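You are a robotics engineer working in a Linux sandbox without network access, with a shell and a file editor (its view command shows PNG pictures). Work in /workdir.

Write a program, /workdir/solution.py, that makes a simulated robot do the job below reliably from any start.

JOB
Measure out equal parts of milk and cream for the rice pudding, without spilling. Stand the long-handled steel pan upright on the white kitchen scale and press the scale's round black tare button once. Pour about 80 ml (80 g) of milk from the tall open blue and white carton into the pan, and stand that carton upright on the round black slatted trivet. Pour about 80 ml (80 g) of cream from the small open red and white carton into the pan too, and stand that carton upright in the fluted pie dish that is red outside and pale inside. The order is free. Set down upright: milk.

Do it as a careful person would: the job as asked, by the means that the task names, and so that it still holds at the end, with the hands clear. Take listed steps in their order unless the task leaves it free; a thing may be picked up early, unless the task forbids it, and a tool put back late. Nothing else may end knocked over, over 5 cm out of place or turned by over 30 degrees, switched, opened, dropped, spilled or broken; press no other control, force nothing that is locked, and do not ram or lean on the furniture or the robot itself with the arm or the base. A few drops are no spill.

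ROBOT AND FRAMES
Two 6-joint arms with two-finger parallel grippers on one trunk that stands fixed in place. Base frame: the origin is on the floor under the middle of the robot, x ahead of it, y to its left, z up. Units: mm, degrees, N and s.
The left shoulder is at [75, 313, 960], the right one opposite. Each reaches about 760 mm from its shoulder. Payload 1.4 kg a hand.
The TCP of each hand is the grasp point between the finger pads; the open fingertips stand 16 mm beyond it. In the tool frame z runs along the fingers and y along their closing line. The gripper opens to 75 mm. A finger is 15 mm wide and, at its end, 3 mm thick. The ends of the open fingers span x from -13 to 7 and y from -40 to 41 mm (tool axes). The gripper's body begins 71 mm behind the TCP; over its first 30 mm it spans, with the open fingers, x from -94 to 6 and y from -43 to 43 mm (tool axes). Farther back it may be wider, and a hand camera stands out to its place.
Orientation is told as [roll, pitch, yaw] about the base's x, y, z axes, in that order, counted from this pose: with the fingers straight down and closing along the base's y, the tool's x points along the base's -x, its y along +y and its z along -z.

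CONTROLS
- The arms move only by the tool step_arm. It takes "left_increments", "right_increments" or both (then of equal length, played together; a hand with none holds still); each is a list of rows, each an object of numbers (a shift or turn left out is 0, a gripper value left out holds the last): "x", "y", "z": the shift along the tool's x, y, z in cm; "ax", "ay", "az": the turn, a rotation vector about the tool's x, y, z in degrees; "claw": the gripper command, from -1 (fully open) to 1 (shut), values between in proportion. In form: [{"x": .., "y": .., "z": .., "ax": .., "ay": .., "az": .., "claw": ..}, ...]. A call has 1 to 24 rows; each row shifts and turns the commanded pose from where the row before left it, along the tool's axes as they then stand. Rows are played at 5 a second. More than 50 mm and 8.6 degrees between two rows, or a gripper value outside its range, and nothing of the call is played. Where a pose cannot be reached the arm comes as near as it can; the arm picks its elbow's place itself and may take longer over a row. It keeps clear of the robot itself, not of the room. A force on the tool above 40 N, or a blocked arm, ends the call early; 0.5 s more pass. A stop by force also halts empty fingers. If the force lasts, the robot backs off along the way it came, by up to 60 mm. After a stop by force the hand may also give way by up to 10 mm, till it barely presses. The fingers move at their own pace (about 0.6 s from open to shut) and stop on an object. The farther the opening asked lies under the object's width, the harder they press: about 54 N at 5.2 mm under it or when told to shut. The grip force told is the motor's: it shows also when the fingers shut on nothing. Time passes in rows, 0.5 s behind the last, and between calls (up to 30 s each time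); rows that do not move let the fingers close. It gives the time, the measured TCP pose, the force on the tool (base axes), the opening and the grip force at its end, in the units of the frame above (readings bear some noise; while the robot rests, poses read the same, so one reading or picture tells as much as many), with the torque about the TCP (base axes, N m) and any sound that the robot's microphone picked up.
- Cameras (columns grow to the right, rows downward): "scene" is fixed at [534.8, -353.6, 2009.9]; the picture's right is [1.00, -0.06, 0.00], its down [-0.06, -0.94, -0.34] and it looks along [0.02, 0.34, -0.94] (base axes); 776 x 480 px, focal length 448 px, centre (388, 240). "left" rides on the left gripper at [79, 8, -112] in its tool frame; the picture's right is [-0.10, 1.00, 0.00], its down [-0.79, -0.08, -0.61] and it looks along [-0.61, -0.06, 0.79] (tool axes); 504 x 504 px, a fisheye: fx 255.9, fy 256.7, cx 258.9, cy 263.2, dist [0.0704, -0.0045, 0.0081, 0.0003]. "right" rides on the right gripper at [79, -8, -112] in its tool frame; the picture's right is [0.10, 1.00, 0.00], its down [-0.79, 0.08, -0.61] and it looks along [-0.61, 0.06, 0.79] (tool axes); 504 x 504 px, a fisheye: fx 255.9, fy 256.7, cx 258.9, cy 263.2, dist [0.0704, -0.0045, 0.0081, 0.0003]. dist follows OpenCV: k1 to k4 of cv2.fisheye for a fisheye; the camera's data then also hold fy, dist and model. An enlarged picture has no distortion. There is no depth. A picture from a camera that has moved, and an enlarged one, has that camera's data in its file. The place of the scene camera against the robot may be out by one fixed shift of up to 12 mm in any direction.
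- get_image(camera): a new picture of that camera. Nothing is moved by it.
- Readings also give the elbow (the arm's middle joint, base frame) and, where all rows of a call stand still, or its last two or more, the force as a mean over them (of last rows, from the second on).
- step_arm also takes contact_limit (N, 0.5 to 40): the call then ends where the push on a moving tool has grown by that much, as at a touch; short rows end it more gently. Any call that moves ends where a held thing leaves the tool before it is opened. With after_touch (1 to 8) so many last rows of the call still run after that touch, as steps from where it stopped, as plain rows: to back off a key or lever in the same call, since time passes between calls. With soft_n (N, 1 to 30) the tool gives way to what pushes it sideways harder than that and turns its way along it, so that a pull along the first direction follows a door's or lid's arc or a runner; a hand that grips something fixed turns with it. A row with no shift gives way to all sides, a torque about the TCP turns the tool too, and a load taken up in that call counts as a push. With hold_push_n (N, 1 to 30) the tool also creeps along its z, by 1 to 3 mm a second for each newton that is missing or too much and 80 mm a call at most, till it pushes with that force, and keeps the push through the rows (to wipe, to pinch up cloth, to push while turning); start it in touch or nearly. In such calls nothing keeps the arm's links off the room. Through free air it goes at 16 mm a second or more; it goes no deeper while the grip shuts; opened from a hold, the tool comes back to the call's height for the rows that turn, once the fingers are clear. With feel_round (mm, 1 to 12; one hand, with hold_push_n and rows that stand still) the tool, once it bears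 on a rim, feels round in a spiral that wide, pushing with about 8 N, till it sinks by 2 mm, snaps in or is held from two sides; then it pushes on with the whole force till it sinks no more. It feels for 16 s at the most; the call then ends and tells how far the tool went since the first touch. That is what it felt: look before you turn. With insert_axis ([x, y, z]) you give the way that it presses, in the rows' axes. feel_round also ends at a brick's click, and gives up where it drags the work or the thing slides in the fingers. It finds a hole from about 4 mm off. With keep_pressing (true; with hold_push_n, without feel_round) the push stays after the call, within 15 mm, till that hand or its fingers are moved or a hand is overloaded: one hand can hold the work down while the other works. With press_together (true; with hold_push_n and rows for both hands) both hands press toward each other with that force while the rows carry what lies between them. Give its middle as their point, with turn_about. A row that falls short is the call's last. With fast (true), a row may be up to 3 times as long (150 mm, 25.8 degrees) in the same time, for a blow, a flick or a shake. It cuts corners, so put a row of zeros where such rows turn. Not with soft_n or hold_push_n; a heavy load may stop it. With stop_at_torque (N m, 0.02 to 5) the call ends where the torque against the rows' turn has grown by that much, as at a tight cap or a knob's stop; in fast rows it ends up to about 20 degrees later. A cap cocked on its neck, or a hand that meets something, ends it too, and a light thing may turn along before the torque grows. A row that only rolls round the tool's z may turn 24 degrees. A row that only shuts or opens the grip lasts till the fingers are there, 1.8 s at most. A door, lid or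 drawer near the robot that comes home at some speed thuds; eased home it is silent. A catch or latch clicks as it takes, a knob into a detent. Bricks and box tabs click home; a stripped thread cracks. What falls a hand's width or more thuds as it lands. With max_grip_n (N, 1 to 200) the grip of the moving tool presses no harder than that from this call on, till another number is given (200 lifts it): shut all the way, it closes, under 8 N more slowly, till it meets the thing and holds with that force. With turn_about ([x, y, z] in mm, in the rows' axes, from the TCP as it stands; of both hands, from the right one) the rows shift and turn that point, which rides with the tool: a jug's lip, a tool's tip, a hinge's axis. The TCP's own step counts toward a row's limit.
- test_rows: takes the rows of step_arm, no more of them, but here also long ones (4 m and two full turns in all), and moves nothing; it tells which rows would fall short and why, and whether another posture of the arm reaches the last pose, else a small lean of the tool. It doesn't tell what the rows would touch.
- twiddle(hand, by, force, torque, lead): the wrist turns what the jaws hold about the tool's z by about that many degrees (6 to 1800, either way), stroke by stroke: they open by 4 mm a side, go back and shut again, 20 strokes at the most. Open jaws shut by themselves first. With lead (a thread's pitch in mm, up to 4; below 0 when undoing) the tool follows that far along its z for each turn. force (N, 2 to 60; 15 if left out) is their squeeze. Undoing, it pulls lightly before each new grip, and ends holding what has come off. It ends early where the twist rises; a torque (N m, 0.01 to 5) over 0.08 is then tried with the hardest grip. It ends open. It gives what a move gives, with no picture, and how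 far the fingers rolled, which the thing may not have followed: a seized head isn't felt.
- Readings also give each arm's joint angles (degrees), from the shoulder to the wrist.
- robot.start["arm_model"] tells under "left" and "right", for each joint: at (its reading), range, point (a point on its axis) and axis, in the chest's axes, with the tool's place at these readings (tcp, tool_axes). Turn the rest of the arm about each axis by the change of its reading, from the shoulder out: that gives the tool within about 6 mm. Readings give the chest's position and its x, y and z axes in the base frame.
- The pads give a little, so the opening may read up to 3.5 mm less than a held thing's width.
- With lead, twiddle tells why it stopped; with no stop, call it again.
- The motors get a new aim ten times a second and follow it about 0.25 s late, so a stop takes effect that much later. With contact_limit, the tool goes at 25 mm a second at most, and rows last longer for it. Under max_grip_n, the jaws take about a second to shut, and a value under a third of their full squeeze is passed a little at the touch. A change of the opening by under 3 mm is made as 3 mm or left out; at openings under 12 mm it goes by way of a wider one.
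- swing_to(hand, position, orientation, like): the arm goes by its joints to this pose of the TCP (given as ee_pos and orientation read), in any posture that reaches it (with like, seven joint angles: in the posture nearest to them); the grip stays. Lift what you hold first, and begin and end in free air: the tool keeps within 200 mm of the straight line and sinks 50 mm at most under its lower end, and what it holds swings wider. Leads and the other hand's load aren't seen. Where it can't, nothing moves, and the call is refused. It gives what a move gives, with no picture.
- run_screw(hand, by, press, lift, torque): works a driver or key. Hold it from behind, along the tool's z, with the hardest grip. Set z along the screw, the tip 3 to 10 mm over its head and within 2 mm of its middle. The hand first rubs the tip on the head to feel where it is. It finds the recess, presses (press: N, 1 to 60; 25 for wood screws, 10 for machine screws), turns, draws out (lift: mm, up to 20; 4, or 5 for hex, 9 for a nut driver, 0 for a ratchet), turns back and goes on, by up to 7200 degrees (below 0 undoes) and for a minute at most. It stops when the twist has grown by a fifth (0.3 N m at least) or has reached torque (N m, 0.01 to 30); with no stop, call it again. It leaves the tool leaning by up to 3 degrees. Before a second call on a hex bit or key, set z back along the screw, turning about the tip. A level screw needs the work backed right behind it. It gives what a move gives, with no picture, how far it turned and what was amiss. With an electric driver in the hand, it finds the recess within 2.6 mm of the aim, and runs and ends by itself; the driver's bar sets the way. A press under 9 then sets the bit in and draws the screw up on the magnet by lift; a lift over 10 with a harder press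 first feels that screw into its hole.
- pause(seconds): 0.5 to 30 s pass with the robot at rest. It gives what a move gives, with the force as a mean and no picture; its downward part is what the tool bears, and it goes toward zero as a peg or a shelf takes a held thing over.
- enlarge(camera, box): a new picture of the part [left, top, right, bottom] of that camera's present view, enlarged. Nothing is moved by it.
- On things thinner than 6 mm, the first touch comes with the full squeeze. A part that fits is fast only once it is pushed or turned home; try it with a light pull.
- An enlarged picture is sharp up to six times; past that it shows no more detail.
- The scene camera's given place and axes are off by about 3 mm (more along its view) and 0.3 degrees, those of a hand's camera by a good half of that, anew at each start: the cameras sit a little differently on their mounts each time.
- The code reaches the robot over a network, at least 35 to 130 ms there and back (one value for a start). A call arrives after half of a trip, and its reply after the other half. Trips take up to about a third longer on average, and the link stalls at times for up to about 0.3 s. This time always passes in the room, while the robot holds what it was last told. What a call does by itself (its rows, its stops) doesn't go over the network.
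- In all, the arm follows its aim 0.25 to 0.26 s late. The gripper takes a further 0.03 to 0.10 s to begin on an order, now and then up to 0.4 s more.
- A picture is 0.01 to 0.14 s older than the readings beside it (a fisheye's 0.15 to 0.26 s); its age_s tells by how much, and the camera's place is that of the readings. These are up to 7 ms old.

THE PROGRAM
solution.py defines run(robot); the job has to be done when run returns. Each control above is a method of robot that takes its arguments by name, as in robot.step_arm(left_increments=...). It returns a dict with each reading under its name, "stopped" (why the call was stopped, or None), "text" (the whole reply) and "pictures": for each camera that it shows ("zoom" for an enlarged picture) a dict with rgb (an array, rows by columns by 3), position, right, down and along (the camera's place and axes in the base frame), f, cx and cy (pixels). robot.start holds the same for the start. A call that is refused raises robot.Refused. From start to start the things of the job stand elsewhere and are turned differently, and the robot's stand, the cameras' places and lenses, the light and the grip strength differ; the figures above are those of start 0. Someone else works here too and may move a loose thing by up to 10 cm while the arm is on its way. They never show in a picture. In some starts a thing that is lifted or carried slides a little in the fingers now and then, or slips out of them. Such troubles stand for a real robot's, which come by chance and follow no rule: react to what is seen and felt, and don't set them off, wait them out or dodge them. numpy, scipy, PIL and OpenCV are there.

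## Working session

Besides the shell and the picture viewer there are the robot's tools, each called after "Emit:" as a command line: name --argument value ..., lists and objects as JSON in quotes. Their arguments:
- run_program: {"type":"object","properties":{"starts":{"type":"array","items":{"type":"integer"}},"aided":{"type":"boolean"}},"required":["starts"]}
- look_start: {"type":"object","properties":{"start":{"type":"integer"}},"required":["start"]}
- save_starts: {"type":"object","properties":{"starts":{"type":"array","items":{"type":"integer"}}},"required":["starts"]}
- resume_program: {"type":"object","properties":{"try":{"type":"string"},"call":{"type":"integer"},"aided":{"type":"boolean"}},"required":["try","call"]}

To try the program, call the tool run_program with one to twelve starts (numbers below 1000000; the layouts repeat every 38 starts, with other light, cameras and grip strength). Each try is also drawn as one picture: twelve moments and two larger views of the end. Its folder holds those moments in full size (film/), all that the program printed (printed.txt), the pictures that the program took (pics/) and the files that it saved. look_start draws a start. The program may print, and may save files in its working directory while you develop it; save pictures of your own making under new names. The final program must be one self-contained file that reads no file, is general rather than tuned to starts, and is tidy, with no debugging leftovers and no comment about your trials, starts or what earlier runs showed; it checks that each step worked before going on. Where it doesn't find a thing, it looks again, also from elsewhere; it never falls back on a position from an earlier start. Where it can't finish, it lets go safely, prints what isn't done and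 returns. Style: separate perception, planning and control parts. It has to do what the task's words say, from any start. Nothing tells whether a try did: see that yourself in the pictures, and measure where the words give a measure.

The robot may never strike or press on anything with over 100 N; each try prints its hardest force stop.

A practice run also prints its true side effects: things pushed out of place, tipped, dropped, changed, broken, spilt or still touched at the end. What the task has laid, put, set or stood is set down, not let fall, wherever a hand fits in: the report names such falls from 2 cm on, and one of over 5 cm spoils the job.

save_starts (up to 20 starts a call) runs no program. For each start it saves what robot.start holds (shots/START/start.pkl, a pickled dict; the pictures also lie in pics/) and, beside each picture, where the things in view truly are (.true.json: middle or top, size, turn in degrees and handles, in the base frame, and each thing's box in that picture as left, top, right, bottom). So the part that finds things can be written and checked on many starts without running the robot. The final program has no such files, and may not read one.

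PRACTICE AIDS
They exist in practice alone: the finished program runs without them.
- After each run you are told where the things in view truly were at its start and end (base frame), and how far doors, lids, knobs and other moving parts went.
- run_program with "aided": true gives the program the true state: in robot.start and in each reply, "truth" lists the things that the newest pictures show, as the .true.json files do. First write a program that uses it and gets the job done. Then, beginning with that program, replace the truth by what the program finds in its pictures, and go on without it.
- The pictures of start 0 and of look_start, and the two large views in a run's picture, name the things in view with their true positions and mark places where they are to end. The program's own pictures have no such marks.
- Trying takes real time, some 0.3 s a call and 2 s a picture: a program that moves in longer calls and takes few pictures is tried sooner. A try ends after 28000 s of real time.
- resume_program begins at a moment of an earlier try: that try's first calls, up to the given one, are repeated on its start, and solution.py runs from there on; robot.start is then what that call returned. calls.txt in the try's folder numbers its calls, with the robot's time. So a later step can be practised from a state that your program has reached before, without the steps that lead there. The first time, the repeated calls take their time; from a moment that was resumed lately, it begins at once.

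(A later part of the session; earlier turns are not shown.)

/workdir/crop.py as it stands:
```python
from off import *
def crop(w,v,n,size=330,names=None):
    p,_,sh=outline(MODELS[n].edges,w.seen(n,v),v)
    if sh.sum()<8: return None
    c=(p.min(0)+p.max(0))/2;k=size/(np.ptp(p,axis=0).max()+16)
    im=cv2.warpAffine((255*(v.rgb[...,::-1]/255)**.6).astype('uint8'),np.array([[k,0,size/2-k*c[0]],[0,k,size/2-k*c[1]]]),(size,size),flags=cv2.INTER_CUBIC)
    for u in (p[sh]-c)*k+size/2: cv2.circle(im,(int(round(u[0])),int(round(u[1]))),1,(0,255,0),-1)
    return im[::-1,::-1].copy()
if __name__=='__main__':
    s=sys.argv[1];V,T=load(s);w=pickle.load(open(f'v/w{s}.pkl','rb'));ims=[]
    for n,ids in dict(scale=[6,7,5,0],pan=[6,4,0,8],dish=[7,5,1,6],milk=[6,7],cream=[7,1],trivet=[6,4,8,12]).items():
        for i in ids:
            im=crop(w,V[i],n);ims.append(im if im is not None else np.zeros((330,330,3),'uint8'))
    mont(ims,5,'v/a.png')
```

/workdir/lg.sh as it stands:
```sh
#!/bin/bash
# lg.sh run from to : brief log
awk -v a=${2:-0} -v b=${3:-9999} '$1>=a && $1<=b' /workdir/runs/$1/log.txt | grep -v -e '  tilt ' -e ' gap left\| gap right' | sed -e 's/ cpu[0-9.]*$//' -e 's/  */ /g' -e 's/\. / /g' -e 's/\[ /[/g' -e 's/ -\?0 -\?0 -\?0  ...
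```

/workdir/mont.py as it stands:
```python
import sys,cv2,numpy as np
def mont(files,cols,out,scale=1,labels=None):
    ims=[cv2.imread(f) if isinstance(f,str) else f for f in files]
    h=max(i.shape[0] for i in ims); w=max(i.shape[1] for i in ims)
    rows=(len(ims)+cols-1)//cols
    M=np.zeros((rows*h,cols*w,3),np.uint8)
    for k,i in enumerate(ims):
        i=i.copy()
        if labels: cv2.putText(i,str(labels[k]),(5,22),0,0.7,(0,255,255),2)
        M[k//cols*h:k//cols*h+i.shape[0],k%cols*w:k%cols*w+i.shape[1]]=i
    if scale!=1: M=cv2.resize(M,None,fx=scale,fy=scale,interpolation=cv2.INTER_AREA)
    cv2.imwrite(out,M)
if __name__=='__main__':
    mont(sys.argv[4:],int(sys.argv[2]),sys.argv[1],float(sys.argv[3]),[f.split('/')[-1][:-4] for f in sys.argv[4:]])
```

```bash
cd /workdir; cat src/e_planning.py; cat dev/wrap.py
```

```text
# ---------------------------------------------------------------------------
# Planning
# ---------------------------------------------------------------------------

JOINT_MIN = np.array([-110.0, -75.0, 22.0, -82.0, 8.0, -116.0])
JOINT_MAX = np.array([110.0, 110.0, 165.0, 84.0, 172.0, 116.0])
OWN_GROUND = np.array([(-100.0, -580.0), (450.0, -580.0), (450.0, 580.0), (-100.0, 580.0)])
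COLUMNS = np.array([(-20.0, 0.0, 90.0), (60.0, 300.0, 70.0), (60.0, -300.0, 70.0)])
TIGHT, ROOMY, ELBOW_ROOM, LIFT, STANDOFF = 5.0, 30.0, 32.0, 45.0, 40.0
TILTS = np.array([0.0, 18.0, 35.0, 50.0, 65.0, 80.0, 92.0, 102.0, 109.0, 116.0, 123.0, 130.0])
CARTON_GRIPS = {"milk": ((115, 14), (115, 6), (130, 14), (130, 6), (115, 24), (130, 34)),
                "cream": ((78, 22), (86, 16), (70, 28), (94, 12), (100, 7), (86, 30), (62, 34))}
HOVER = {"counter": LIFT, "scale": 30.0, "trivet": 30.0, "dish": 62.0}


def footprints(world):
    """Points of the counter that the job's things show to be free of other things."""
    points = [carry(world.pose(name), MODELS[name].skin) for name in world.resting()]
    if "scale" in world.anchor:
        points.append(carry(world.pose("scale"), PLATFORM + [(250.0, -40.0, 0.0), (250.0, 40.0, 0.0)]))
    return np.vstack(points)[:, :2]


class Room:
    """All that one arm has to keep clear of.

    counter holds points whose hull lies on the counter and is free of unknown
    things; the arm stays between that and the robot. joints and gaps are the
    present readings of both arms.
    """

    def __init__(self, world, side, counter, joints, gaps, partner=None):
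        frames = world.frames(other(side), joints[other(side)])
        self.world, self.side, self.neighbour = world, side, arm_balls(frames, gaps[other(side)])
        self.partner = partner or Room(world, other(side), counter, joints, gaps, self)
        self.things = {name: frames[-1] @ world.pose(name) if name in world.holder else world.pose(name)
                       for name in world.anchor if world.holder.get(name) != side}
        self.counter, self.fence = ConvexHull(counter), ConvexHull(np.vstack([OWN_GROUND, counter])).equations

    def overhang(self, points):
        """How far points lie outside the known part of the counter."""
        return (points @ self.counter.equations[:, :2].T + self.counter.equations[:, 2]).max(-1)

    def balls(self, joints, gap, load=None):
        """The balls of the arm, after those of its load; a load is (name, pose in the tool's frame)."""
        frames = self.world.frames(self.side, joints)
        balls = arm_balls(frames, gap)
        if load:
            skin = np.pad(carry(load[1], MODELS[load[0]].skin), ((0, 0), (0, 1)))
            balls = np.concatenate([place_balls(frames[-1], skin), balls], -2)
        return balls

    def _clearance(self, joints, gap, load, touched):
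        balls = self.balls(joints, gap, load)
        points, working = balls[..., :3], len(MODELS[load[0]].skin) if load else FINGER_BALLS
        fence = -(points[..., :2] @ self.fence[:, :2].T + self.fence[:, 2]).max(-1)
        nearest = np.minimum(fence + 15.0, ball_distance(points, self.neighbour[COARSE_BALLS]) - ELBOW_ROOM)
        for x, y, radius in COLUMNS:
            nearest[:, :-6] = np.minimum(nearest[:, :-6], length(points[:, :-6, :2] - (x, y)) - radius)
        for name in ("counter", *self.things):
            if load and name == load[0]:
                continue
            gaps = points[..., 2] - COUNTER if name == "counter" else MODELS[name].distance(self.things[name], points)
            if name in touched:
                gaps[:, :working] = np.inf
            nearest = np.minimum(nearest, gaps)
        return (nearest - balls[..., 3]).min(-1)

    def measure(self, tools, gap, load=None, touched=(), whole=0):
        """Clearance in mm and the joints' slack in degrees at tool poses.

        The load, or else the fingers, may touch the things named in touched.
        With whole, paths whose first so many poses are not all in reach are skipped.
        """
        joints = self.world.joints(self.side, tools)
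        slack = np.nan_to_num(np.minimum(joints - JOINT_MIN, JOINT_MAX - joints).min(-1), nan=-1.0)
        usable = slack > 0
        if whole:
            usable &= usable[..., :whole].all(-1, keepdims=True)
        clearance, chosen = np.full(slack.shape, -999.0), joints[usable]
        if len(chosen):
            parts = np.array_split(chosen, len(chosen) // 400 + 1)
            clearance[usable] = np.concatenate([self._clearance(part, gap, load, touched) for part in parts])
        return clearance, slack

    def cost(self, tools, gap, load=None, touched=(), whole=0):
        """How cramped and strained tool poses are; infinite where they are impossible."""
        clearance, slack = self.measure(tools, gap, load, touched, whole)
        elbow = np.nan_to_num(arm_joints(self.side, tools)[..., 2], nan=10.0)
        cost = ((ROOMY - clearance).clip(0) / 8.0) ** 2 + ((15.0 - slack).clip(0) / 7.0) ** 2
        return np.where(clearance > TIGHT, cost + ((38.0 - elbow).clip(0) / 10.0) ** 2, np.inf)

    def display_lookouts(self):
        return Lookouts(self, carry(self.things["scale"], DISPLAY[None])[0], (28.0, 38.0, 48.0, 60.0), (10.0, -8.0))

    def facing(self, point):
        """The heading from this arm's shoulder to a point."""
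        return heading(point[:2] - COLUMNS[1 + SIDES.index(self.side), :2])


class Lookouts:
    """Tool poses from which an arm's camera has a clear sight of a point.

    rises are the angles of the sight over the counter, and the tool points lower by one of two dips.
    """

    def __init__(self, room, target, rises, dips):
        azimuth, rise, distance, twist, dip = table(
            np.arange(-120.0, 121.0, 12.0), rises, (270.0, 330.0, 400.0, 470.0), (0.0, -25.0, 25.0), dips)
        eyes = target - distance[:, None] * hand_pose(yaw=azimuth, dip=rise)[:, :3, 2]
        tools = hand_pose(*eyes.T, azimuth + twist, (rise + dip).clip(max=75.0)) @ shift(*-LENS)
        costs = room.cost(tools, OPENING) + (distance / np.sin(np.radians(rise)) / 400.0) ** 2
        chosen = np.arange(0, len(costs), 6) + costs.reshape(-1, 6).argmin(1)
        chosen = chosen[costs[chosen] < 9.0]
        self.tools, self.costs = tools[chosen], costs[chosen]
        self.rays = between(target, eyes[chosen], np.linspace(0.1, 1.0, 14))
        self.balls = room.balls(room.world.joints(room.side, self.tools), OPENING)[:, COARSE_BALLS]
        self.sight = np.full(len(chosen), np.inf)
        for name, pose in room.things.items():
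            if len(chosen) and MODELS[name].distance(pose, target[None])[0] > 10.0:
                self.sight = np.minimum(self.sight, MODELS[name].distance(pose, self.rays).min(0) + 15.0)

    def rank(self, screens, neighbours):
        """The cost of the best lookout, and the good ones in order, given balls that hide and balls to keep off."""
        if not len(self.tools):
            return np.inf, []
        screens, neighbours = (balls.reshape(-1, 4)[::2] for balls in (screens, neighbours))
        sight = np.minimum(self.sight, ball_distance(self.rays, screens).min(0))
        costs = self.costs + np.where(sight > 20.0, ((50.0 - sight).clip(0) / 10.0) ** 2, np.inf)
        balls = self.balls[np.isfinite(costs)]
        gaps = (ball_distance(balls[..., :3], neighbours) - balls[..., 3]).min(1)
        costs[np.isfinite(costs)] += np.where(gaps > 50.0, ((75.0 - gaps).clip(0) / 12.0) ** 2, np.inf)
        chosen = []
        for k in costs.argsort()[:np.isfinite(costs).sum()]:
            if len(chosen) < 4 and all(length(self.rays[3, k] - self.rays[3, j]) > 25.0 for j in chosen):
                chosen.append(k)
        return costs.min(), list(self.tools[chosen])


SWEEP = np.array([1.0, 1.0, 1.0, 3.0, 3.0, 2.0])


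def span(start, end):
    """The length of a move between hand states, with turns counted by their sweep."""
    return length((end - start) * SWEEP)


def shortest_chain(states, tolls, passable):
    """The numbers of the states on the cheapest way from the first to the second, or None.

    A link is only tested once it lies on the cheapest way.
    """
    count = len(states)
    spans, near = cKDTree(states * SWEEP).query(states * SWEEP, min(count, 18))
    firsts = np.repeat(np.arange(count), near.shape[1])
    links = csr_matrix((spans.ravel() * (tolls[firsts] + tolls[near.ravel()]), (firsts, near.ravel())), (count, count))
    links, tested = links.maximum(links.T), {}
    for _ in range(300):
        costs, before = dijkstra(links, indices=0, return_predecessors=True)
        if costs[1] > 1e6:
            break
        chain = [1]
        while chain[0]:
            chain.insert(0, before[chain[0]])
        for a, b in set(zip(chain, chain[1:])) - set(tested):
            tested[a, b] = passable(states[a], states[b])
            if not tested[a, b]:
                links[a, b] = links[b, a] = 1e7
        if all(tested[link] for link in zip(chain, chain[1:])):
            return chain
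    return None


def tighten(states, price, passable, nudges):
    """Make a way cheaper by dropping and nudging its inner states."""
    states = list(states)
    for turn_number, nudge in enumerate(nudges):
        if len(states) > 2:
            k = 1 + turn_number % (len(states) - 2)
            before, state, after = states[k - 1:k + 2]
            now = price(before, state) + price(state, after)
            if price(before, after) < now + 40.0 and passable(before, after):
                del states[k]
            elif (price(before, state + nudge) + price(state + nudge, after) < now
                  and passable(before, state + nudge) and passable(state + nudge, after)):
                states[k] = state + nudge
    return np.array(states)


def route(room, start, goal, gap, load, random):
    """Hand states from one tool pose to another, joined by straight moves through free room.

    A load is kept low and over the counter where that is possible.
    """
    ends = np.array([hand_state(start), hand_state(goal)])
    spare = room.measure(np.array([start, goal]), gap, load)[0].clip(-100.0) - 3.0
    wide = np.array([190.0, 190.0, 30.0, 40.0, 0.0 if load else 20.0, 0.0])

    def free(states):
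        allowed = (spare + 0.2 * length(states[:, None, :3] - ends[:, :3])).min(1).clip(max=margin)
        return room.measure(hand_pose(*states.T), gap, load)[0] >= allowed

    def passable(a, b):
        return free(between(a, b, np.linspace(0.0, 1.0, int(span(a, b) / 14.0) + 3)[1:])).all()

    def tolls(states):
        if not load:
            return np.ones(len(states))
        overhang = room.overhang((hand_pose(*states.T) @ load[1])[:, :2, 3])
        return 1.0 + (states[:, 2] - ends[:, 2].max()).clip(0) / 40.0 + (overhang.clip(0) / 20.0) ** 2

    def price(a, b):
        return span(a, b) * tolls(between(a, b, np.linspace(0.0, 1.0, 9))).mean()

    for margin, count in ((ROOMY - 4.0, 2500), (20.0, 7000), (13.0, 12000)):
        if passable(*ends):
            return ends
        states = random.uniform(ends.min(0) - wide, ends.max(0) + wide, (count, 6))
        states[:, 2] += (150.0 if load else 220.0) * random.random(count) ** 2
        nearby = np.repeat(ends, 100, 0) + random.normal(0.0, 0.2, (200, 6)) * wide + (0, 0, 25, 0, 0, 0)
        states = np.vstack([nearby, states])
        states = np.vstack([ends, states[free(states)]])
        chain = shortest_chain(states, tolls(states), passable)
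        if chain:
            return tighten(states[chain], price, passable, random.normal(0.0, 0.12, (400 if load else 60, 6)) * wide)
    raise Setback(f"the {room.side} arm finds no free way")


def grips(name, faces=4):
    """Tool poses in a thing's frame that hold it, and how unwelcome each is.

    The pan is pinched at its rim, away from its handle and its lip. A carton
    is taken by two faces.
    """
    if name == "pan":
        place, hand, dip = table(np.r_[45:226:10, 315], (-1.0, 1.0), (22.0, 27.0, 35.0))
        poses = (turn("z", place + 90.0 * hand) @ shift(5.5, -62.8 * hand, 61.0)
                 @ turn("x", 10.0 * hand) @ hand_pose(dip=dip))
        return poses, abs(dip - 27.0) / 3.0
    face, k = table(90.0 * np.arange(faces), np.arange(len(CARTON_GRIPS[name])))
    height, dip = np.array(CARTON_GRIPS[name], float)[k].T
    return turn("z", face) @ hand_pose(-4.0, 0.0, height, dip=dip), 0.25 * k


def opening(name):
    return 34.0 if name == "pan" else OPENING


def ways_out(name, held):
    """Shifts in a gripping tool's frame that just take its open fingers clear of the thing."""
    grip = inverse(held)
    if name == "pan":
        return [42.0 * held[:3, 2]]
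    back = -UP * (MODELS[name].width / 2 + 28.0) / length(grip[:2, 2])
    return [back] if name == "milk" else [back, held[:3, 2] * (MODELS[name].lip[2] + 24.0 - grip[2, 3])]


def drawn_back(tool, way, beyond):
    """A gripping tool drawn back along a way out, and farther by so many mm."""
    return tool @ shift(*np.multiply.outer(way, 1.0 + np.asarray(beyond) / length(way)))


def plan_way_out(room, name, pose, held, beyond):
    """The cost of the best way out from a grip on a thing that stands at a pose, and that way."""
    things, ways = room.things, ways_out(name, held)
    room.things = {**things, name: pose}
    tools = [drawn_back(pose @ inverse(held), way, (-length(way), 0.0, beyond)) for way in ways]
    costs = room.cost(np.array(tools), opening(name), None, (name,), 3).max(1) + 0.5 * np.arange(len(ways))
    room.things = things
    return costs.min(), ways[costs.argmin()]


def handling_cost(room, name, poses, held, stand=None):
    """The cost of leaving a thing at each pose on a stand or, with no stand, of taking it from there."""
    touched = ("counter", stand) if stand else ("counter", *room.things)
    tools = shift(z=np.array([0.0, HOVER.get(stand, LIFT)])) @ (poses @ inverse(held))[:, None]
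    cost = room.cost(tools, MODELS[name].width, (name, held), touched, 2).max(1)
    for k in np.flatnonzero(np.isfinite(cost)):
        cost[k] = max(cost[k], plan_way_out(room, name, poses[k], held, 20.0 if stand else STANDOFF)[0])
    return cost


def plan_stand(room, name, held, stand):
    """The cost of standing a held thing on its stand, and its pose there in the stand's frame."""
    base = room.things[stand]
    facing = room.facing(base[:3, 3]) - heading(base[:3, 0])
    if stand == "scale":
        yaw, offset = table(np.arange(-70.0, 71.0, 7.0), (0.0, 12.0, 24.0))
        poses = shift(*PLATFORM) @ turn("z", facing) @ shift(-offset) @ turn("z", yaw - facing)
        unwelcome = (yaw / 22.0) ** 2 + (offset / 10.0) ** 2
    else:
        offsets, height = ((0.0, 20.0, 35.0, 50.0), DISH_FLOOR) if stand == "dish" else ((0.0, 12.0, 24.0), TRIVET_TOP)
        azimuth, offset = table(facing + np.arange(-75.0, 76.0, 12.5), offsets)
        poses = turn("z", azimuth) @ shift(-offset, 0.0, height) @ turn("z", -heading(inverse(held)[:3, 2]))
        unwelcome = 3.0 * (offset / offsets[-1]) ** 2
    costs = unwelcome + handling_cost(room, name, base @ poses, held, stand)
    return costs.min(), poses[costs.argmin()]


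def pouring(name, pan, way, tilts):
    """Poses of a carton tilted over the pan; way is (heading of the pour, the carton's spin, lip's height)."""
    model, (direction, spin, height) = MODELS[name], way
    attitude, angle = turn("z", direction) @ turn("y", tilts), np.radians(tilts)
    lowest = model.lip[2] * np.cos(angle) + (0.55 * model.width - model.lip[0]) * np.sin(angle)
    z = np.maximum(PAN_HEIGHT + height + np.interp(tilts, (50.0, 70.0, 90.0), (42.0, 14.0, 0.0)), lowest + LIFT - 10.0)
    before = np.interp(tilts, (0.0, 50.0, 90.0), (135.0, 32.0, 18.0))
    lip = shift(*pan[:3, 3]) @ turn("z", direction) @ shift(-before, 0.0, z) @ turn("z", -direction)
    return lip @ attitude @ shift(*-model.lip) @ turn("z", spin)


def plan_pour(room, name, held):
    """The best way to pour from a held carton as cost, way, greatest tilt and the poses for the watching hand."""
    model, pan, load = MODELS[name], room.things["pan"], (name, held)
    direction, twist, height = table(np.arange(0.0, 360.0, 12.0), (-90, -75, -60, -40, 40, 60, 75, 90),
                                     (40.0, 52.0, 66.0, 82.0))
    ways = np.c_[direction, twist - heading(inverse(held)[:3, 2]), height]
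    cartons = pouring(name, pan, ways.T[:, :, None], TILTS)
    tools = cartons @ inverse(held)
    costs = room.cost(tools, model.width, load, (), np.sum(TILTS < 105.0))
    likely = np.isfinite(costs[:, 0])
    lips = (cartons[likely] @ turn("z", -ways[likely, 1:2]) @ shift(*model.lip))[..., None, :3, 3]
    stream = carry(inverse(tools[likely]), lips - np.outer(np.arange(0.0, 120.0, 8.0), UP))
    dry = ball_distance(stream, hand_balls(model.width)).min(-1) + np.interp(TILTS, (50.0, 80.0), (20.0, 0.0))
    costs[likely] += np.where(dry > 5.0, ((20.0 - dry).clip(0) / 6.0) ** 2, np.inf)
    left_inside = model.width / 2000.0 * (model.width / 2 - 11.0) ** 2 / np.tan(np.radians((TILTS - 90.0).clip(0.1)))
    costs = np.maximum.accumulate(costs, axis=1) + np.where(TILTS > 100.0, (left_inside / 16.0) ** 2, np.inf)
    costs += ((height[:, None] - 40.0) / 16.0) ** 2
    best = np.inf, None, None, None
    for k in costs.min(1).argsort():
        if costs[k].min() + 1.0 >= best[0]:
            break
        last = costs[k].argmin()
        sweep = room.balls(room.world.joints(room.side, tools[k, :last + 1]), model.width, load)
        watching, lookouts = room.partner.display_lookouts.rank(sweep[3:], sweep)
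        best = min(best, (costs[k, last] + watching, ways[k], TILTS[last], lookouts), key=lambda entry: entry[0])
    return best


def onward_cost(room, name, held, stand, pour):
    """The cost of what is to be done with a held thing."""
    cost = plan_stand(room, name, held, stand)[0] if stand in room.things else 0.0
    if pour and np.isfinite(cost):
        cost += plan_pour(room, name, held)[0]
    return cost


def plan_grip(first, name, stand, pour):
    """The cost, arm and grip that best serve to take a thing, pour from it if need be and stand it."""
    (poses, unwelcome), best = grips(name), (np.inf, None, None)
    for room in (first, first.partner):
        costs = unwelcome + [handling_cost(room, name, room.things[name][None], inverse(grip))[0] for grip in poses]
        for k in costs.argsort():
            if costs[k] < best[0]:
                cost = costs[k] + onward_cost(room, name, inverse(poses[k]), stand, pour)
                best = min(best, (cost, room.side, poses[k]), key=lambda entry: entry[0])
    return best


def plan_spot(room, name, held, stand=None, pour=False):
    """The cost of leaving a held thing on a free spot from where it can be taken better, and its pose there."""
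    x, y = table(*map(np.arange, room.counter.min_bound, room.counter.max_bound, (35.0, 35.0)))
    free = room.overhang(np.c_[x, y]) < -25.0
    for rival in set(room.things) - {name}:
        free &= MODELS[rival].distance(room.things[rival], np.c_[x, y, np.full(len(x), COUNTER + 9.0)]) > 55.0
    spot, yaw = table(np.flatnonzero(free), np.arange(0.0, 360.0, 15.0))
    poses = shift(x[spot], y[spot], COUNTER) @ turn("z", yaw)
    costs = handling_cost(room, name, poses, held, "counter")
    costs += length(poses[:, :2, 3] - room.partner.things[name][:2, 3]) / 100.0
    poses, costs = poses[np.isfinite(costs)], costs[np.isfinite(costs)]
    if stand and len(poses):
        options = [(unwelcome + onward_cost(taker, name, inverse(grip), stand, pour), taker, grip)
                   for taker in (room, room.partner) for grip, unwelcome in zip(*grips(name, faces=1))]
        onward, taker, grip = min(options, key=lambda entry: entry[0])
        ways = turn("z", np.arange(0.0, 360.0, MODELS[name].symmetry)) @ grip
        costs += onward + np.min([handling_cost(taker, name, poses, inverse(way)) for way in ways], 0)
    return (costs.min(), poses[costs.argmin()]) if len(poses) else (np.inf, None)


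def over_button(scale, press, heights):
    """Tool poses over the tare button: straight up at first, then back along the fingers."""
    return shift(z=np.minimum(heights, 14.0)) @ scale @ press @ shift(z=np.minimum(14.0 - heights, 0.0))


def plan_press(room):
    """The cost of pressing the tare button, and the tool's pose for it in the scale's frame."""
    scale = room.things["scale"]
    yaw, dip = table(np.arange(-90.0, 91.0, 10.0), (32.0, 40.0, 48.0, 55.0, 62.0))
    poses = hand_pose(*BUTTON, yaw, dip) @ shift(*-FINGERTIP)
    tools = over_button(scale, poses[:, None], np.array([0.0, 14.0, 40.0, 80.0]))
    costs = room.cost(tools, 0.0, None, ("counter", "scale")).max(1) + ((dip - 55.0) / 10.0) ** 2
    costs += (wrap(yaw + heading(scale[:3, 0]) - room.facing(scale[:3, 3])) / 30.0) ** 2
    return costs.min(), poses[costs.argmin()]
"""dev wrapper: logs to log.txt, pickles looks and job snapshots"""
import sys,os,time,pickle,traceback,copy
sys.path.insert(0,'/workdir')
import numpy as np,cv2
import importlib
sol=importlib.import_module(os.environ.get('SOL','sol'))
from sol import *
from off import truth_pose,TN
np.set_printoptions(precision=1,suppress=True,linewidth=220)
S=type('S',(),dict(n=0,t=0,truth=[],f=None,job=None,k=0,fits=[]))()
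def log(*a):
    print('%3d %5.1f'%(S.n,S.t),*a,file=S.f,flush=True)
class Rob:
    def __init__(s,r): s.r=r;s.start=r.start;s.Refused=r.Refused
    def __getattr__(s,k):
        f=getattr(s.r,k)
        def g(**kw):
            rep=f(**kw);S.n+=1;S.t=rep.get('time',S.t)
            if rep.get('truth') and k=='get_image': S.truth=rep['truth']+S.truth[:40]
            if rep.get('stopped'): log('STOPPED',rep['stopped'],rep['text'][:400])
            t=rep.get('text','')
            for l in t.split('\n'):
                if 'sound' in l.lower() or 'heard' in l.lower(): log('SOUND',l[:200])
            if k=='step_arm' and not rep.get('stopped') and any(x in t for x in('out of reach','short','slid','slip','left the')): log('TEXT',t[:300].replace('\n',' / '))
            S.last=rep
            return rep
        return g
def pack(v):
    d=dict(v.__dict__);d['_maps']={};d['rgb']=cv2.imencode('.png',v.rgb.astype('uint8'),[cv2.IMWRITE_PNG_COMPRESSION,1])[1];return d
def unpack(d):
    v=sol.View.__new__(sol.View);v.__dict__.update(d);v.rgb=cv2.imdecode(d['rgb'],1);return v
def wstate(w): return dict(mean=w.mean.copy(),covariance=w.covariance.copy(),anchor=dict(w.anchor),holder=dict(w.holder))
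def unworld(d):
    w=sol.World();w.__dict__.update(copy.deepcopy(d));return w
def hook(obj,name,before=None,after=None):
    f=getattr(obj,name)
    def g(*a,**k):
        if before: before(*a,**k)
        r=f(*a,**k)
        if after: after(r,*a,**k)
        return r
    setattr(obj,name,g)
def ps(P): return '[%.0f %.0f %.0f|%.0f l%.1f]'%(*P[:3,3],heading(P[:3,0]),lean(P))
def hs(P): return '(%.0f %.0f %.0f|%.0f %.0f %.0f)'%tuple(hand_state(P))
def install():
    cv2.setNumThreads(1)
    os.makedirs('looks',exist_ok=True)
    J,B=sol.Job,sol.Body
    def views_after(r,b):
        S.views=r;S.vn=S.n
        pickle.dump(dict(w=wstate(b.world),v=[pack(v) for v in r],truth=S.truth,t=S.t),open('looks/%03d.pkl'%S.n,'wb'))
    hook(B,'views',after=views_after)
    def cu(r,b,*a):
        if r is not None: pickle.dump(dict(w=wstate(b.world),v=[pack(r)],t=S.t),open('looks/%03dz.pkl'%S.n,'wb'))
    hook(B,'close_up',after=cu)
    hook(sol,'align',after=lambda r,w,n,v,*a:S.fits.append((n,r[1],r[2])))
    def printed(r,w,n,*a): S.fits.append(('PRINT',0,float(r)))
    hook(sol,'follow_print',after=printed)
    def fits():
        o='';last=None
        for n,c,s in S.fits:
            o+=(' %s %d:'%(n[:3],c) if n!=last else '/')+'%.0f'%(100*s);last=n
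        S.fits=[];return o
    look=J.look
    def look2(j,*a,**k):
        w=j.world;S.fits=[];w0=w.copy();t0=time.process_time()
        try: return look(j,*a,**k)
        finally:
            o=''
            for n in w.anchor:
                if n not in w0.anchor: continue
                d=to_vector(inverse(w0.pose(n))@w.pose(n))
                if length(d[:3])>2 or length(d[3:] if MODELS[n].symmetry else d[3:5])>1.5: o+=' D%s%s'%(n[:3],d)
            for h in SIDES:
                q=j.body.arms[h].joints;d=w.tool(h,q)[:3,3]-w0.tool(h,q)[:3,3]
                if length(d)>1.5: o+=' D%s%s'%(h[0],d)
            for n,h in w.holder.items():
                P=w.tool(h,j.body.arms[h].joints)@w.pose(n);T=truth_pose(n,S.truth);t=[t for t in S.truth if t['name']==TN[n]]
                o+=' held'+ps(P)+' F%.1f gap%.1f'%(j.body.arms[h].force,j.body.arms[h].gap)+(' true tilt %s'%t[0].get('tilt') if t else '')
            log('  look',fits(),o,'cpu%.1f'%(time.process_time()-t0))
    J.look=look2
    def snap(j):
        d={k:v for k,v in j.__dict__.items() if k not in('world','body','views')};d['views']=[pack(v) for v in j.views]
        pickle.dump(dict(job=d,w=wstate(j.world),arms=j.body.arms,lenses={h:pack(v) for h,v in j.body.lenses.items()}),open('looks/%03ds.pkl'%S.n,'wb'))
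    hook(J,'step',before=snap)
    def surveyed(r,j):
        w=j.world;log('survey',fits())
        for h in SIDES: log(' ',h,w.part(h)[:9])
        log(' ',*[n+ps(w.pose(n))+(ps(truth_pose(n,S.truth)) if truth_pose(n,S.truth) is not None else '') for n in w.anchor])
    hook(J,'survey',after=surveyed)
    import fcntl,ctypes,gc
    def lock(*a): S.lock=open('/tmp/survey%d.lock'%(os.getpid()%2),'w');fcntl.flock(S.lock,fcntl.LOCK_EX)
    def unlock(*a): gc.collect();ctypes.CDLL('libc.so.6').malloc_trim(0);S.lock.close()
    hook(sol,'calibrate',before=lock);hook(J,'survey',after=unlock)
    for n in('take','tare','find','park','let_go'): hook(J,n,before=lambda j,*a,n=n,**k:log(n.upper(),*[x for x in a if isinstance(x,str)]))
    hook(J,'need',before=lambda j,n:n in j.seen|j.checked or log('  NEED',n))
    hook(J,'find',after=lambda r,j,*a:log('  found',fits()))
    hook(J,'leave',before=lambda j,n,s,p:log('LEAVE',n,s,ps(p())))
    hook(J,'pour',before=lambda j,n,w,l,*a:log('POUR',n,w,l))
    hook(J,'weigh',after=lambda r,j,*a:log('  weigh',r))
    hook(sol,'route',after=lambda r,room,*a:log('  route',room.side,*['(%.0f %.0f %.0f|%.0f %.0f %.0f)'%tuple(x) for x in r]))
    hook(sol,'plan_grip',after=lambda r,*a:log('  grip %.1f'%r[0],r[1],hs(r[2]) if r[1] else ''))
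    for n in('plan_pour','plan_stand','plan_spot'): pass
    hook(B,'set_gap',after=lambda r,b,h,g,*a,**k:log('  gap',h,g,b.arms[h].gap) if g==0 else None)
    def trimmed(r,b,h,*a,**k):
        A=b.arms[h];log('  trim',h,'off',b.world.tool(h,A.joints)[:3,3]-b.tool(h)[:3,3],'bias',A.bias,'F%.1f'%A.force)
    hook(B,'trim',after=trimmed)
    def borne(r,b,h,*a,**k):
        A=b.arms[h];log('  bear',h,'off',b.world.tool(h,A.joints)[:3,3]-b.tool(h)[:3,3],'F%.1f'%A.force)
    hook(B,'bear',after=borne)
    hook(sol.Doser,'step',after=lambda r,d,t,*a:log('    tilt %.1f g %s rate %.1f step %.2f'%(t,d.grams,d.rate,r)))
    oi=sol.Setback.__init__
    def init(s,*a): log('!!!',type(s).__name__,*a);Exception.__init__(s,*a)
    sol.Setback.__init__=init
    hook(J,'__init__',after=lambda r,j,*a:setattr(S,'job',j))
def run(robot,resume=None):
    S.f=open('log.txt','w');install();t0=time.process_time()
    r=Rob(robot)
    if resume:
        d=pickle.load(open(resume,'rb'));S.n=int(resume.split('/')[-1][:3])
        def init(j,robot):
            j.world=unworld(d['w']);j.__dict__.update(d['job']);j.views=[unpack(v) for v in j.views];b=j.body=sol.Body.__new__(sol.Body)
            b.robot,b.world,b.time,b.arms=robot,j.world,0,d['arms'];b.lenses={h:unpack(v) for h,v in d['lenses'].items()};S.job=j
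        sol.Job.__init__=init;sol.Job.survey=lambda j:None
    try: sol.run(r)
    except Exception:
        log(traceback.format_exc());print(traceback.format_exc()[-600:])
    log('END cpu %.0f'%(time.process_time()-t0),S.job.poured)
```

```bash
cd /workdir; W=220 ./lg.sh 019_start52 70 260
```

```text
 70 99.3 look dis 59:101 mil 46:104 cre 75:90 sca 53:98 pan 128:62/28 tri 0:0 held[346 -74 970|47 l1.1] F4.0 gap6.7 true tilt 1
 74 103.1 look dis 59:103 mil 24:64/67/66/68/68/68/68 cre 80:103 sca 106:90 pan 144:72/65 tri 5:0 Dpan[-1.1 0.9 -0.7 -0.2 0.5 1.5] Dl[-1.6 0.1 -1.8] held[357 -76 1015|39 l0.3] F4.0 gap6.7 true tilt 0
 78 107.9 look dis 59:101 mil 36:86 cre 67:98 sca 51:105 pan 150:63/56 tri 2:0 held[403 -72 947|25 l0.8] F4.0 gap6.7 true tilt 0
 82 112.9 look dis 59:100 mil 17:94 cre 85:98 sca 150:94 pan 131:41/34 tri 29:112 Dtri[5.5 3.4 0] Dl[0.8 0.1 -2 ] held[528 -70 948|1 l0.6] F4.0 gap6.7 true tilt 1
 85 117.2 trim left off [1 -0.2 -0.7] bias [-0.1 0.1 -0.3 -0.2 -0.2 -0.2] F3.6
 88 118.3 look dis 59:101 mil 16:81 cre 79:109 sca 149:93 pan 133:53/38 tri 28:110 held[527 -71 937|-0 l0.3] F3.6 gap6.7 true tilt 1
 91 123.8 bear left off [1.2 -0.4 -0.1] F-0.3
101 135.8 !!! Lost pan
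101 135.8 look dis 96:104 mil 21:70/99/93 cre 96:110 sca 146:89 pan 169:25/58/63/21 tri 30:97 dis 96:105 mil 23:80/85/65 cre 96:107 sca 146:93 pan 170:32/54/71 tri 30:92 Dl[0.9 0.4 1.5]
101 135.8 FIND pan
104 138.6 look dis 96:105 mil 19:96 cre 96:105 sca 148:93 pan 171:45/58/62 tri 30:95 
104 138.6 route right (293 -258 1181|9 50 -2) (454 -233 1067|23 55 0)
108 143.5 look dis 116:89 mil 16:82 cre 108:94 sca 162:94 pan 188:63/66/76/14 tri 30:82 
108 143.5 route right (454 -232 1067|23 55 -0) (547 -194 1067|47 42 0)
112 148.0 look dis 94:92 mil 32:96 cre 51:110 sca 133:84 pan 214:56/54/62 tri 11:110 
112 148.0 found pan 114:31/31/20/64/70
112 148.0 TARE
112 148.0 PARK left
112 148.0 route left (466 -78 1037|-80 35 12) (287 258 1184|-8 50 0)
116 155.0 look dis 88:78/77/25/29/55 mil 132:105 cre 59:103 sca 162:93 pan 215:88 tri 30:85 Dtri[2.5 3.8 -0.1] Dl[0.1 -1.2 0.9]
120 159.9 look dis 91:84 mil 86:111 cre 52:103 sca 136:90 pan 193:81 tri 72:78/112/115 Dtri[0.6 -9.5 -0 0.1 -0 -0 ] Dl[0.4 -0.5 1.4]
122 164.7 route right (548 -192 1068|47 42 -0) (385 -148 1006|31 55 0)
126 169.2 look dis 41:96 mil 88:116 cre 102:97 sca 178:97 pan 132:80 tri 91:97 Dr[0.2 -1.6 -0.8]
127 169.2 weigh 389
130 174.2 trim right off [0.7 -1.3 2.3] bias [-0.2 -0.1 -0.1 -0.2 0 -0.2] F0.0
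133 175.3 look dis 41:98 mil 82:116 cre 66:87 sca 179:95 pan 118:92 tri 93:98 
136 179.4 trim right off [-0.4 1.8 2.4] bias [0.1 -0.4 -0.1 -0.2 -0.2 -0.2] F0.0
139 180.5 look dis 41:100 mil 80:115 cre 51:98 sca 179:90 pan 103:90 tri 94:88 
142 185.4 SOUND heard: click
142 185.4 bear right off [-0.4 1.1 -0.6] F-3.5
143 186.6 bear right off [0.7 0.4 1.1] F0.0
149 195.6 look dis 43:93 mil 89:117 cre 99:90 sca 175:98 pan 139:77/83/74 tri 93:93 
150 195.6 weigh 0
150 195.6 TAKE milk
150 195.6 grip 7.1 left (0 4 115|-90 6 0)
150 195.6 PARK right
150 195.6 route right (383 -146 1006|30 55 0) (295 -257 1180|9 50 -2)
154 202.5 look dis 92:103 mil 118:115 cre 96:105 sca 154:98 pan 154:85 tri 90:124 
155 205.6 route left (286 257 1186|-8 50 -0) (484 165 1026|-28 6 0)
159 210.7 look dis 90:104 mil 148:119 cre 88:99 sca 166:101 pan 168:96 tri 111:88 Dl[0.2 1 -1.3]
163 217.1 look dis 60:98 mil 153:117 cre 81:112 sca 125:95 pan 154:70/52/53 tri 65:95 Dtri[-2 0.9 -0 -0 0 0.1]
166 222.4 trim left off [0.1 -0.6 4.9] bias [-0.1 -0.2 0 -0.2 -0.2 -0.2] F0.0
169 223.6 look dis 60:98 mil 137:115 cre 56:114 sca 116:96 pan 148:61/49/48 tri 54:88 
172 227.9 trim left off [1.5 -0.5 -1.3] bias [-0.4 0.2 -0.5 0.1 -0.5 -0.2] F0.0
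175 229.0 look dis 60:99 mil 128:117 cre 56:115 sca 117:95 pan 151:50/46/45 tri 54:101 
180 241.0 !!! Lost milk
180 241.0 FIND milk
187 247.4 !!! Lost milk
187 247.4 look dis 60:100 mil 153:56/69/107/53 cre 71:116 sca 118:91 pan 150:44/46/45 tri 63:102 dis 60:98 mil 153:52/69/108/58 cre 71:117 sca 118:97 pan 150:54/50/49 tri 63:103 Dmil[-18.4 4.4 0.1 -0.2 0.1 -31.8]
187 247.4 FIND milk
190 250.1 look dis 60:98 mil 171:109 cre 71:117 sca 118:97 pan 150:52/48/48 tri 64:100 
190 250.1 route left (481 161 1026|-25 6 0) (459 148 1107|-24 54 0)
195 259.9 look dis 96:99 mil 166:109 cre 108:111 sca 181:100 pan 177:60/59/58 tri 94:68/111/114 Dtri[-4.3 -3.8 -0.1 0 -0.3 0 ] Dl[1.8 0.6 -0.5]
195 259.9 route left (461 149 1107|-24 54 0) (437 46 1107|-25 54 0)
199 264.3 look dis 101:101 mil 134:107 cre 114:108 sca 192:102 pan 191:85 tri 69:101 Dtri[0.4 2.7 -0]
199 264.3 found mil 301:107/108/107
199 264.3 TAKE milk
199 264.3 grip 7.8 left (0 4 130|-90 6 0)
199 264.3 PARK right
199 264.3 route left (437 46 1106|-25 54 0) (446 95 1103|-32 38 0) (510 192 1041|-59 6 0)
203 273.0 look dis 98:98 mil 159:111 cre 110:112 sca 185:103 pan 188:103 tri 62:96 
207 279.1 look dis 58:100 mil 154:108 cre 78:106 sca 128:93 pan 116:40/32/67 tri 47:118 Dtri[-0.3 -2.5 0.1]
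210 284.3 trim left off [-1.2 -0.5 -0.5] bias [-0.1 -0.3 0.3 -0.1 0 -0.1] F0.0
213 285.3 look dis 58:99 mil 145:105 cre 80:101 sca 135:94 pan 119:39/33/33 tri 31:104 
216 289.5 trim left off [0.8 -0.3 -1.9] bias [-0.1 -0.1 0.1 0 0 0.2] F0.0
223 295.5 !!! Lost pan
223 295.5 look dis 58:99 mil 134:108 cre 80:101 sca 134:91 pan 120:31/29/29/16 tri 31:105 dis 58:99 mil 134:110 cre 80:101 sca 134:92 pan 120:37/36/34 tri 31:105 
223 295.5 FIND pan
230 302.7 !!! Lost pan
230 302.7 look dis 58:98 mil 134:110 cre 80:109 sca 134:92 pan 120:32/32/31/15 tri 31:107 dis 58:99 mil 135:111 cre 80:105 sca 134:94 pan 119:38/37/37 tri 31:105 
230 302.7 FIND pan
233 305.0 look dis 58:98 mil 134:112 cre 80:111 sca 134:95 pan 119:40/41/39 tri 31:103 
233 305.0 route right (293 -258 1180|9 50 -2) (460 -84 1084|12 54 0)
237 310.5 look dis 65:95 mil 143:111 cre 52:104 sca 144:98 pan 160:73/72/72 tri 41:102 Dtri[-0.3 3.2 0] Dr[0.6 -2.6 0.3]
237 310.5 route right (461 -87 1084|12 54 -0) (472 -111 1084|36 54 -0)
241 315.2 look dis 47:67/76/76 mil 129:116 cre 23:91 sca 152:102 pan 154:93 tri 34:87 
241 315.2 found pan 189:66/71/55/51/82/84
241 315.2 TAKE milk
241 315.2 grip 7.7 left (0 4 130|-90 6 0)
241 315.2 PARK right
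241 315.2 route right (471 -110 1085|36 54 0) (292 -259 1180|9 50 -2)
249 328.8 !!! Lost pan
249 328.8 look dis 58:99 mil 138:107 cre 80:109 sca 132:96 pan 118:34/32/31 tri 34:91 dis 58:101 mil 136:112 cre 80:102 sca 133:96 pan 118:37/35/34 tri 34:91 
249 328.8 FIND pan
256 335.8 !!! Lost pan
256 335.8 look dis 58:102 mil 134:110 cre 80:106 sca 133:96 pan 118:36/34/34 tri 33:101 dis 58:96 mil 140:110 cre 80:110 sca 133:96 pan 118:38/34/34 tri 33:93 
256 335.8 FIND pan
```

```bash
cd /workdir; cat lk.py; ls runs/019_start52/looks | head -80 | tr '\n' ' '; python lk.py 019_start52 216:lr 219:lr 2>&1 | tail -3
```

```text
"""look at recorded looks"""
import sys;sys.path.insert(0,'/workdir/dev')
from wrap import *
from off import draw
from crop import crop
from mont import mont
import glob
def get(run,n):
    f=glob.glob(f'/workdir/runs/{run}/looks/{n}.pkl')[0];d=pickle.load(open(f,'rb'))
    return unworld(d['w']),[unpack(v) for v in d['v']],d.get('truth')
def looks(run): return sorted(f.split('/')[-1][:-4] for f in glob.glob(f'/workdir/runs/{run}/looks/???.pkl'))
if __name__=='__main__':
    run=sys.argv[1];ims=[]
    for a in sys.argv[2:]:
        n,*rest=a.split(':');w,V,T=get(run,n)
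        for v in V:
            if rest and rest[0] and v.side[0] not in rest[0]: continue
            if len(rest)>1:
                im=crop(w,v,rest[1],400)
                if im is None: continue
            else: im=draw(w,v,list(w.anchor))[::-1,::-1].copy()
            cv2.putText(im,n+v.side[0],(5,20),0,.6,(0,255,255),2);ims.append(im)
    mont(ims,min(len(ims),3),'v/a.png')
000s.pkl 007.pkl 011.pkl 015.pkl 019.pkl 023.pkl 027.pkl 031.pkl 031s.pkl 036.pkl 042.pkl 048.pkl 054.pkl 062.pkl 062s.pkl 066.pkl 070.pkl 074.pkl 078.pkl 082.pkl 088.pkl 097.pkl 101.pkl 104.pkl 108.pkl 112.pkl 112s.pkl 116.pkl 120.pkl 126.pkl 127z.pkl 133.pkl 139.pkl 149.pkl 150s.pkl 150z.pkl 154.pkl 159.pkl 163.pkl 169.pkl 175.pkl 183.pkl 187.pkl 190.pkl 195.pkl 199.pkl 199s.pkl 203.pkl 207.pkl 213.pkl 219.pkl 223.pkl 226.pkl 230.pkl 233.pkl 237.pkl 241.pkl 241s.pkl 245.pkl 249.pkl 252.pkl 256.pkl 259.pkl 263.pkl 266.pkl 270.pkl 273.pkl 277.pkl 281.pkl 285.pkl 285s.pkl 289.pkl 293.pkl 299.pkl 305.pkl 309.pkl 312.pkl 316.pkl 320.pkl 324.pkl     f=glob.glob(f'/workdir/runs/{run}/looks/{n}.pkl')[0];d=pickle.load(open(f,'rb'))
      ~~~~~~~~~~~~~~~~~~~~~~~~~~~~~~~~~~~~~~~~~~~~~~~^^^
IndexError: list index out of range
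```

```bash
cd /workdir; python lk.py 019_start52 175:l 183:l 219:r 219:l 219:r:pan 219:l:pan 2>&1 | tail -3
```

```text
(no output)
```

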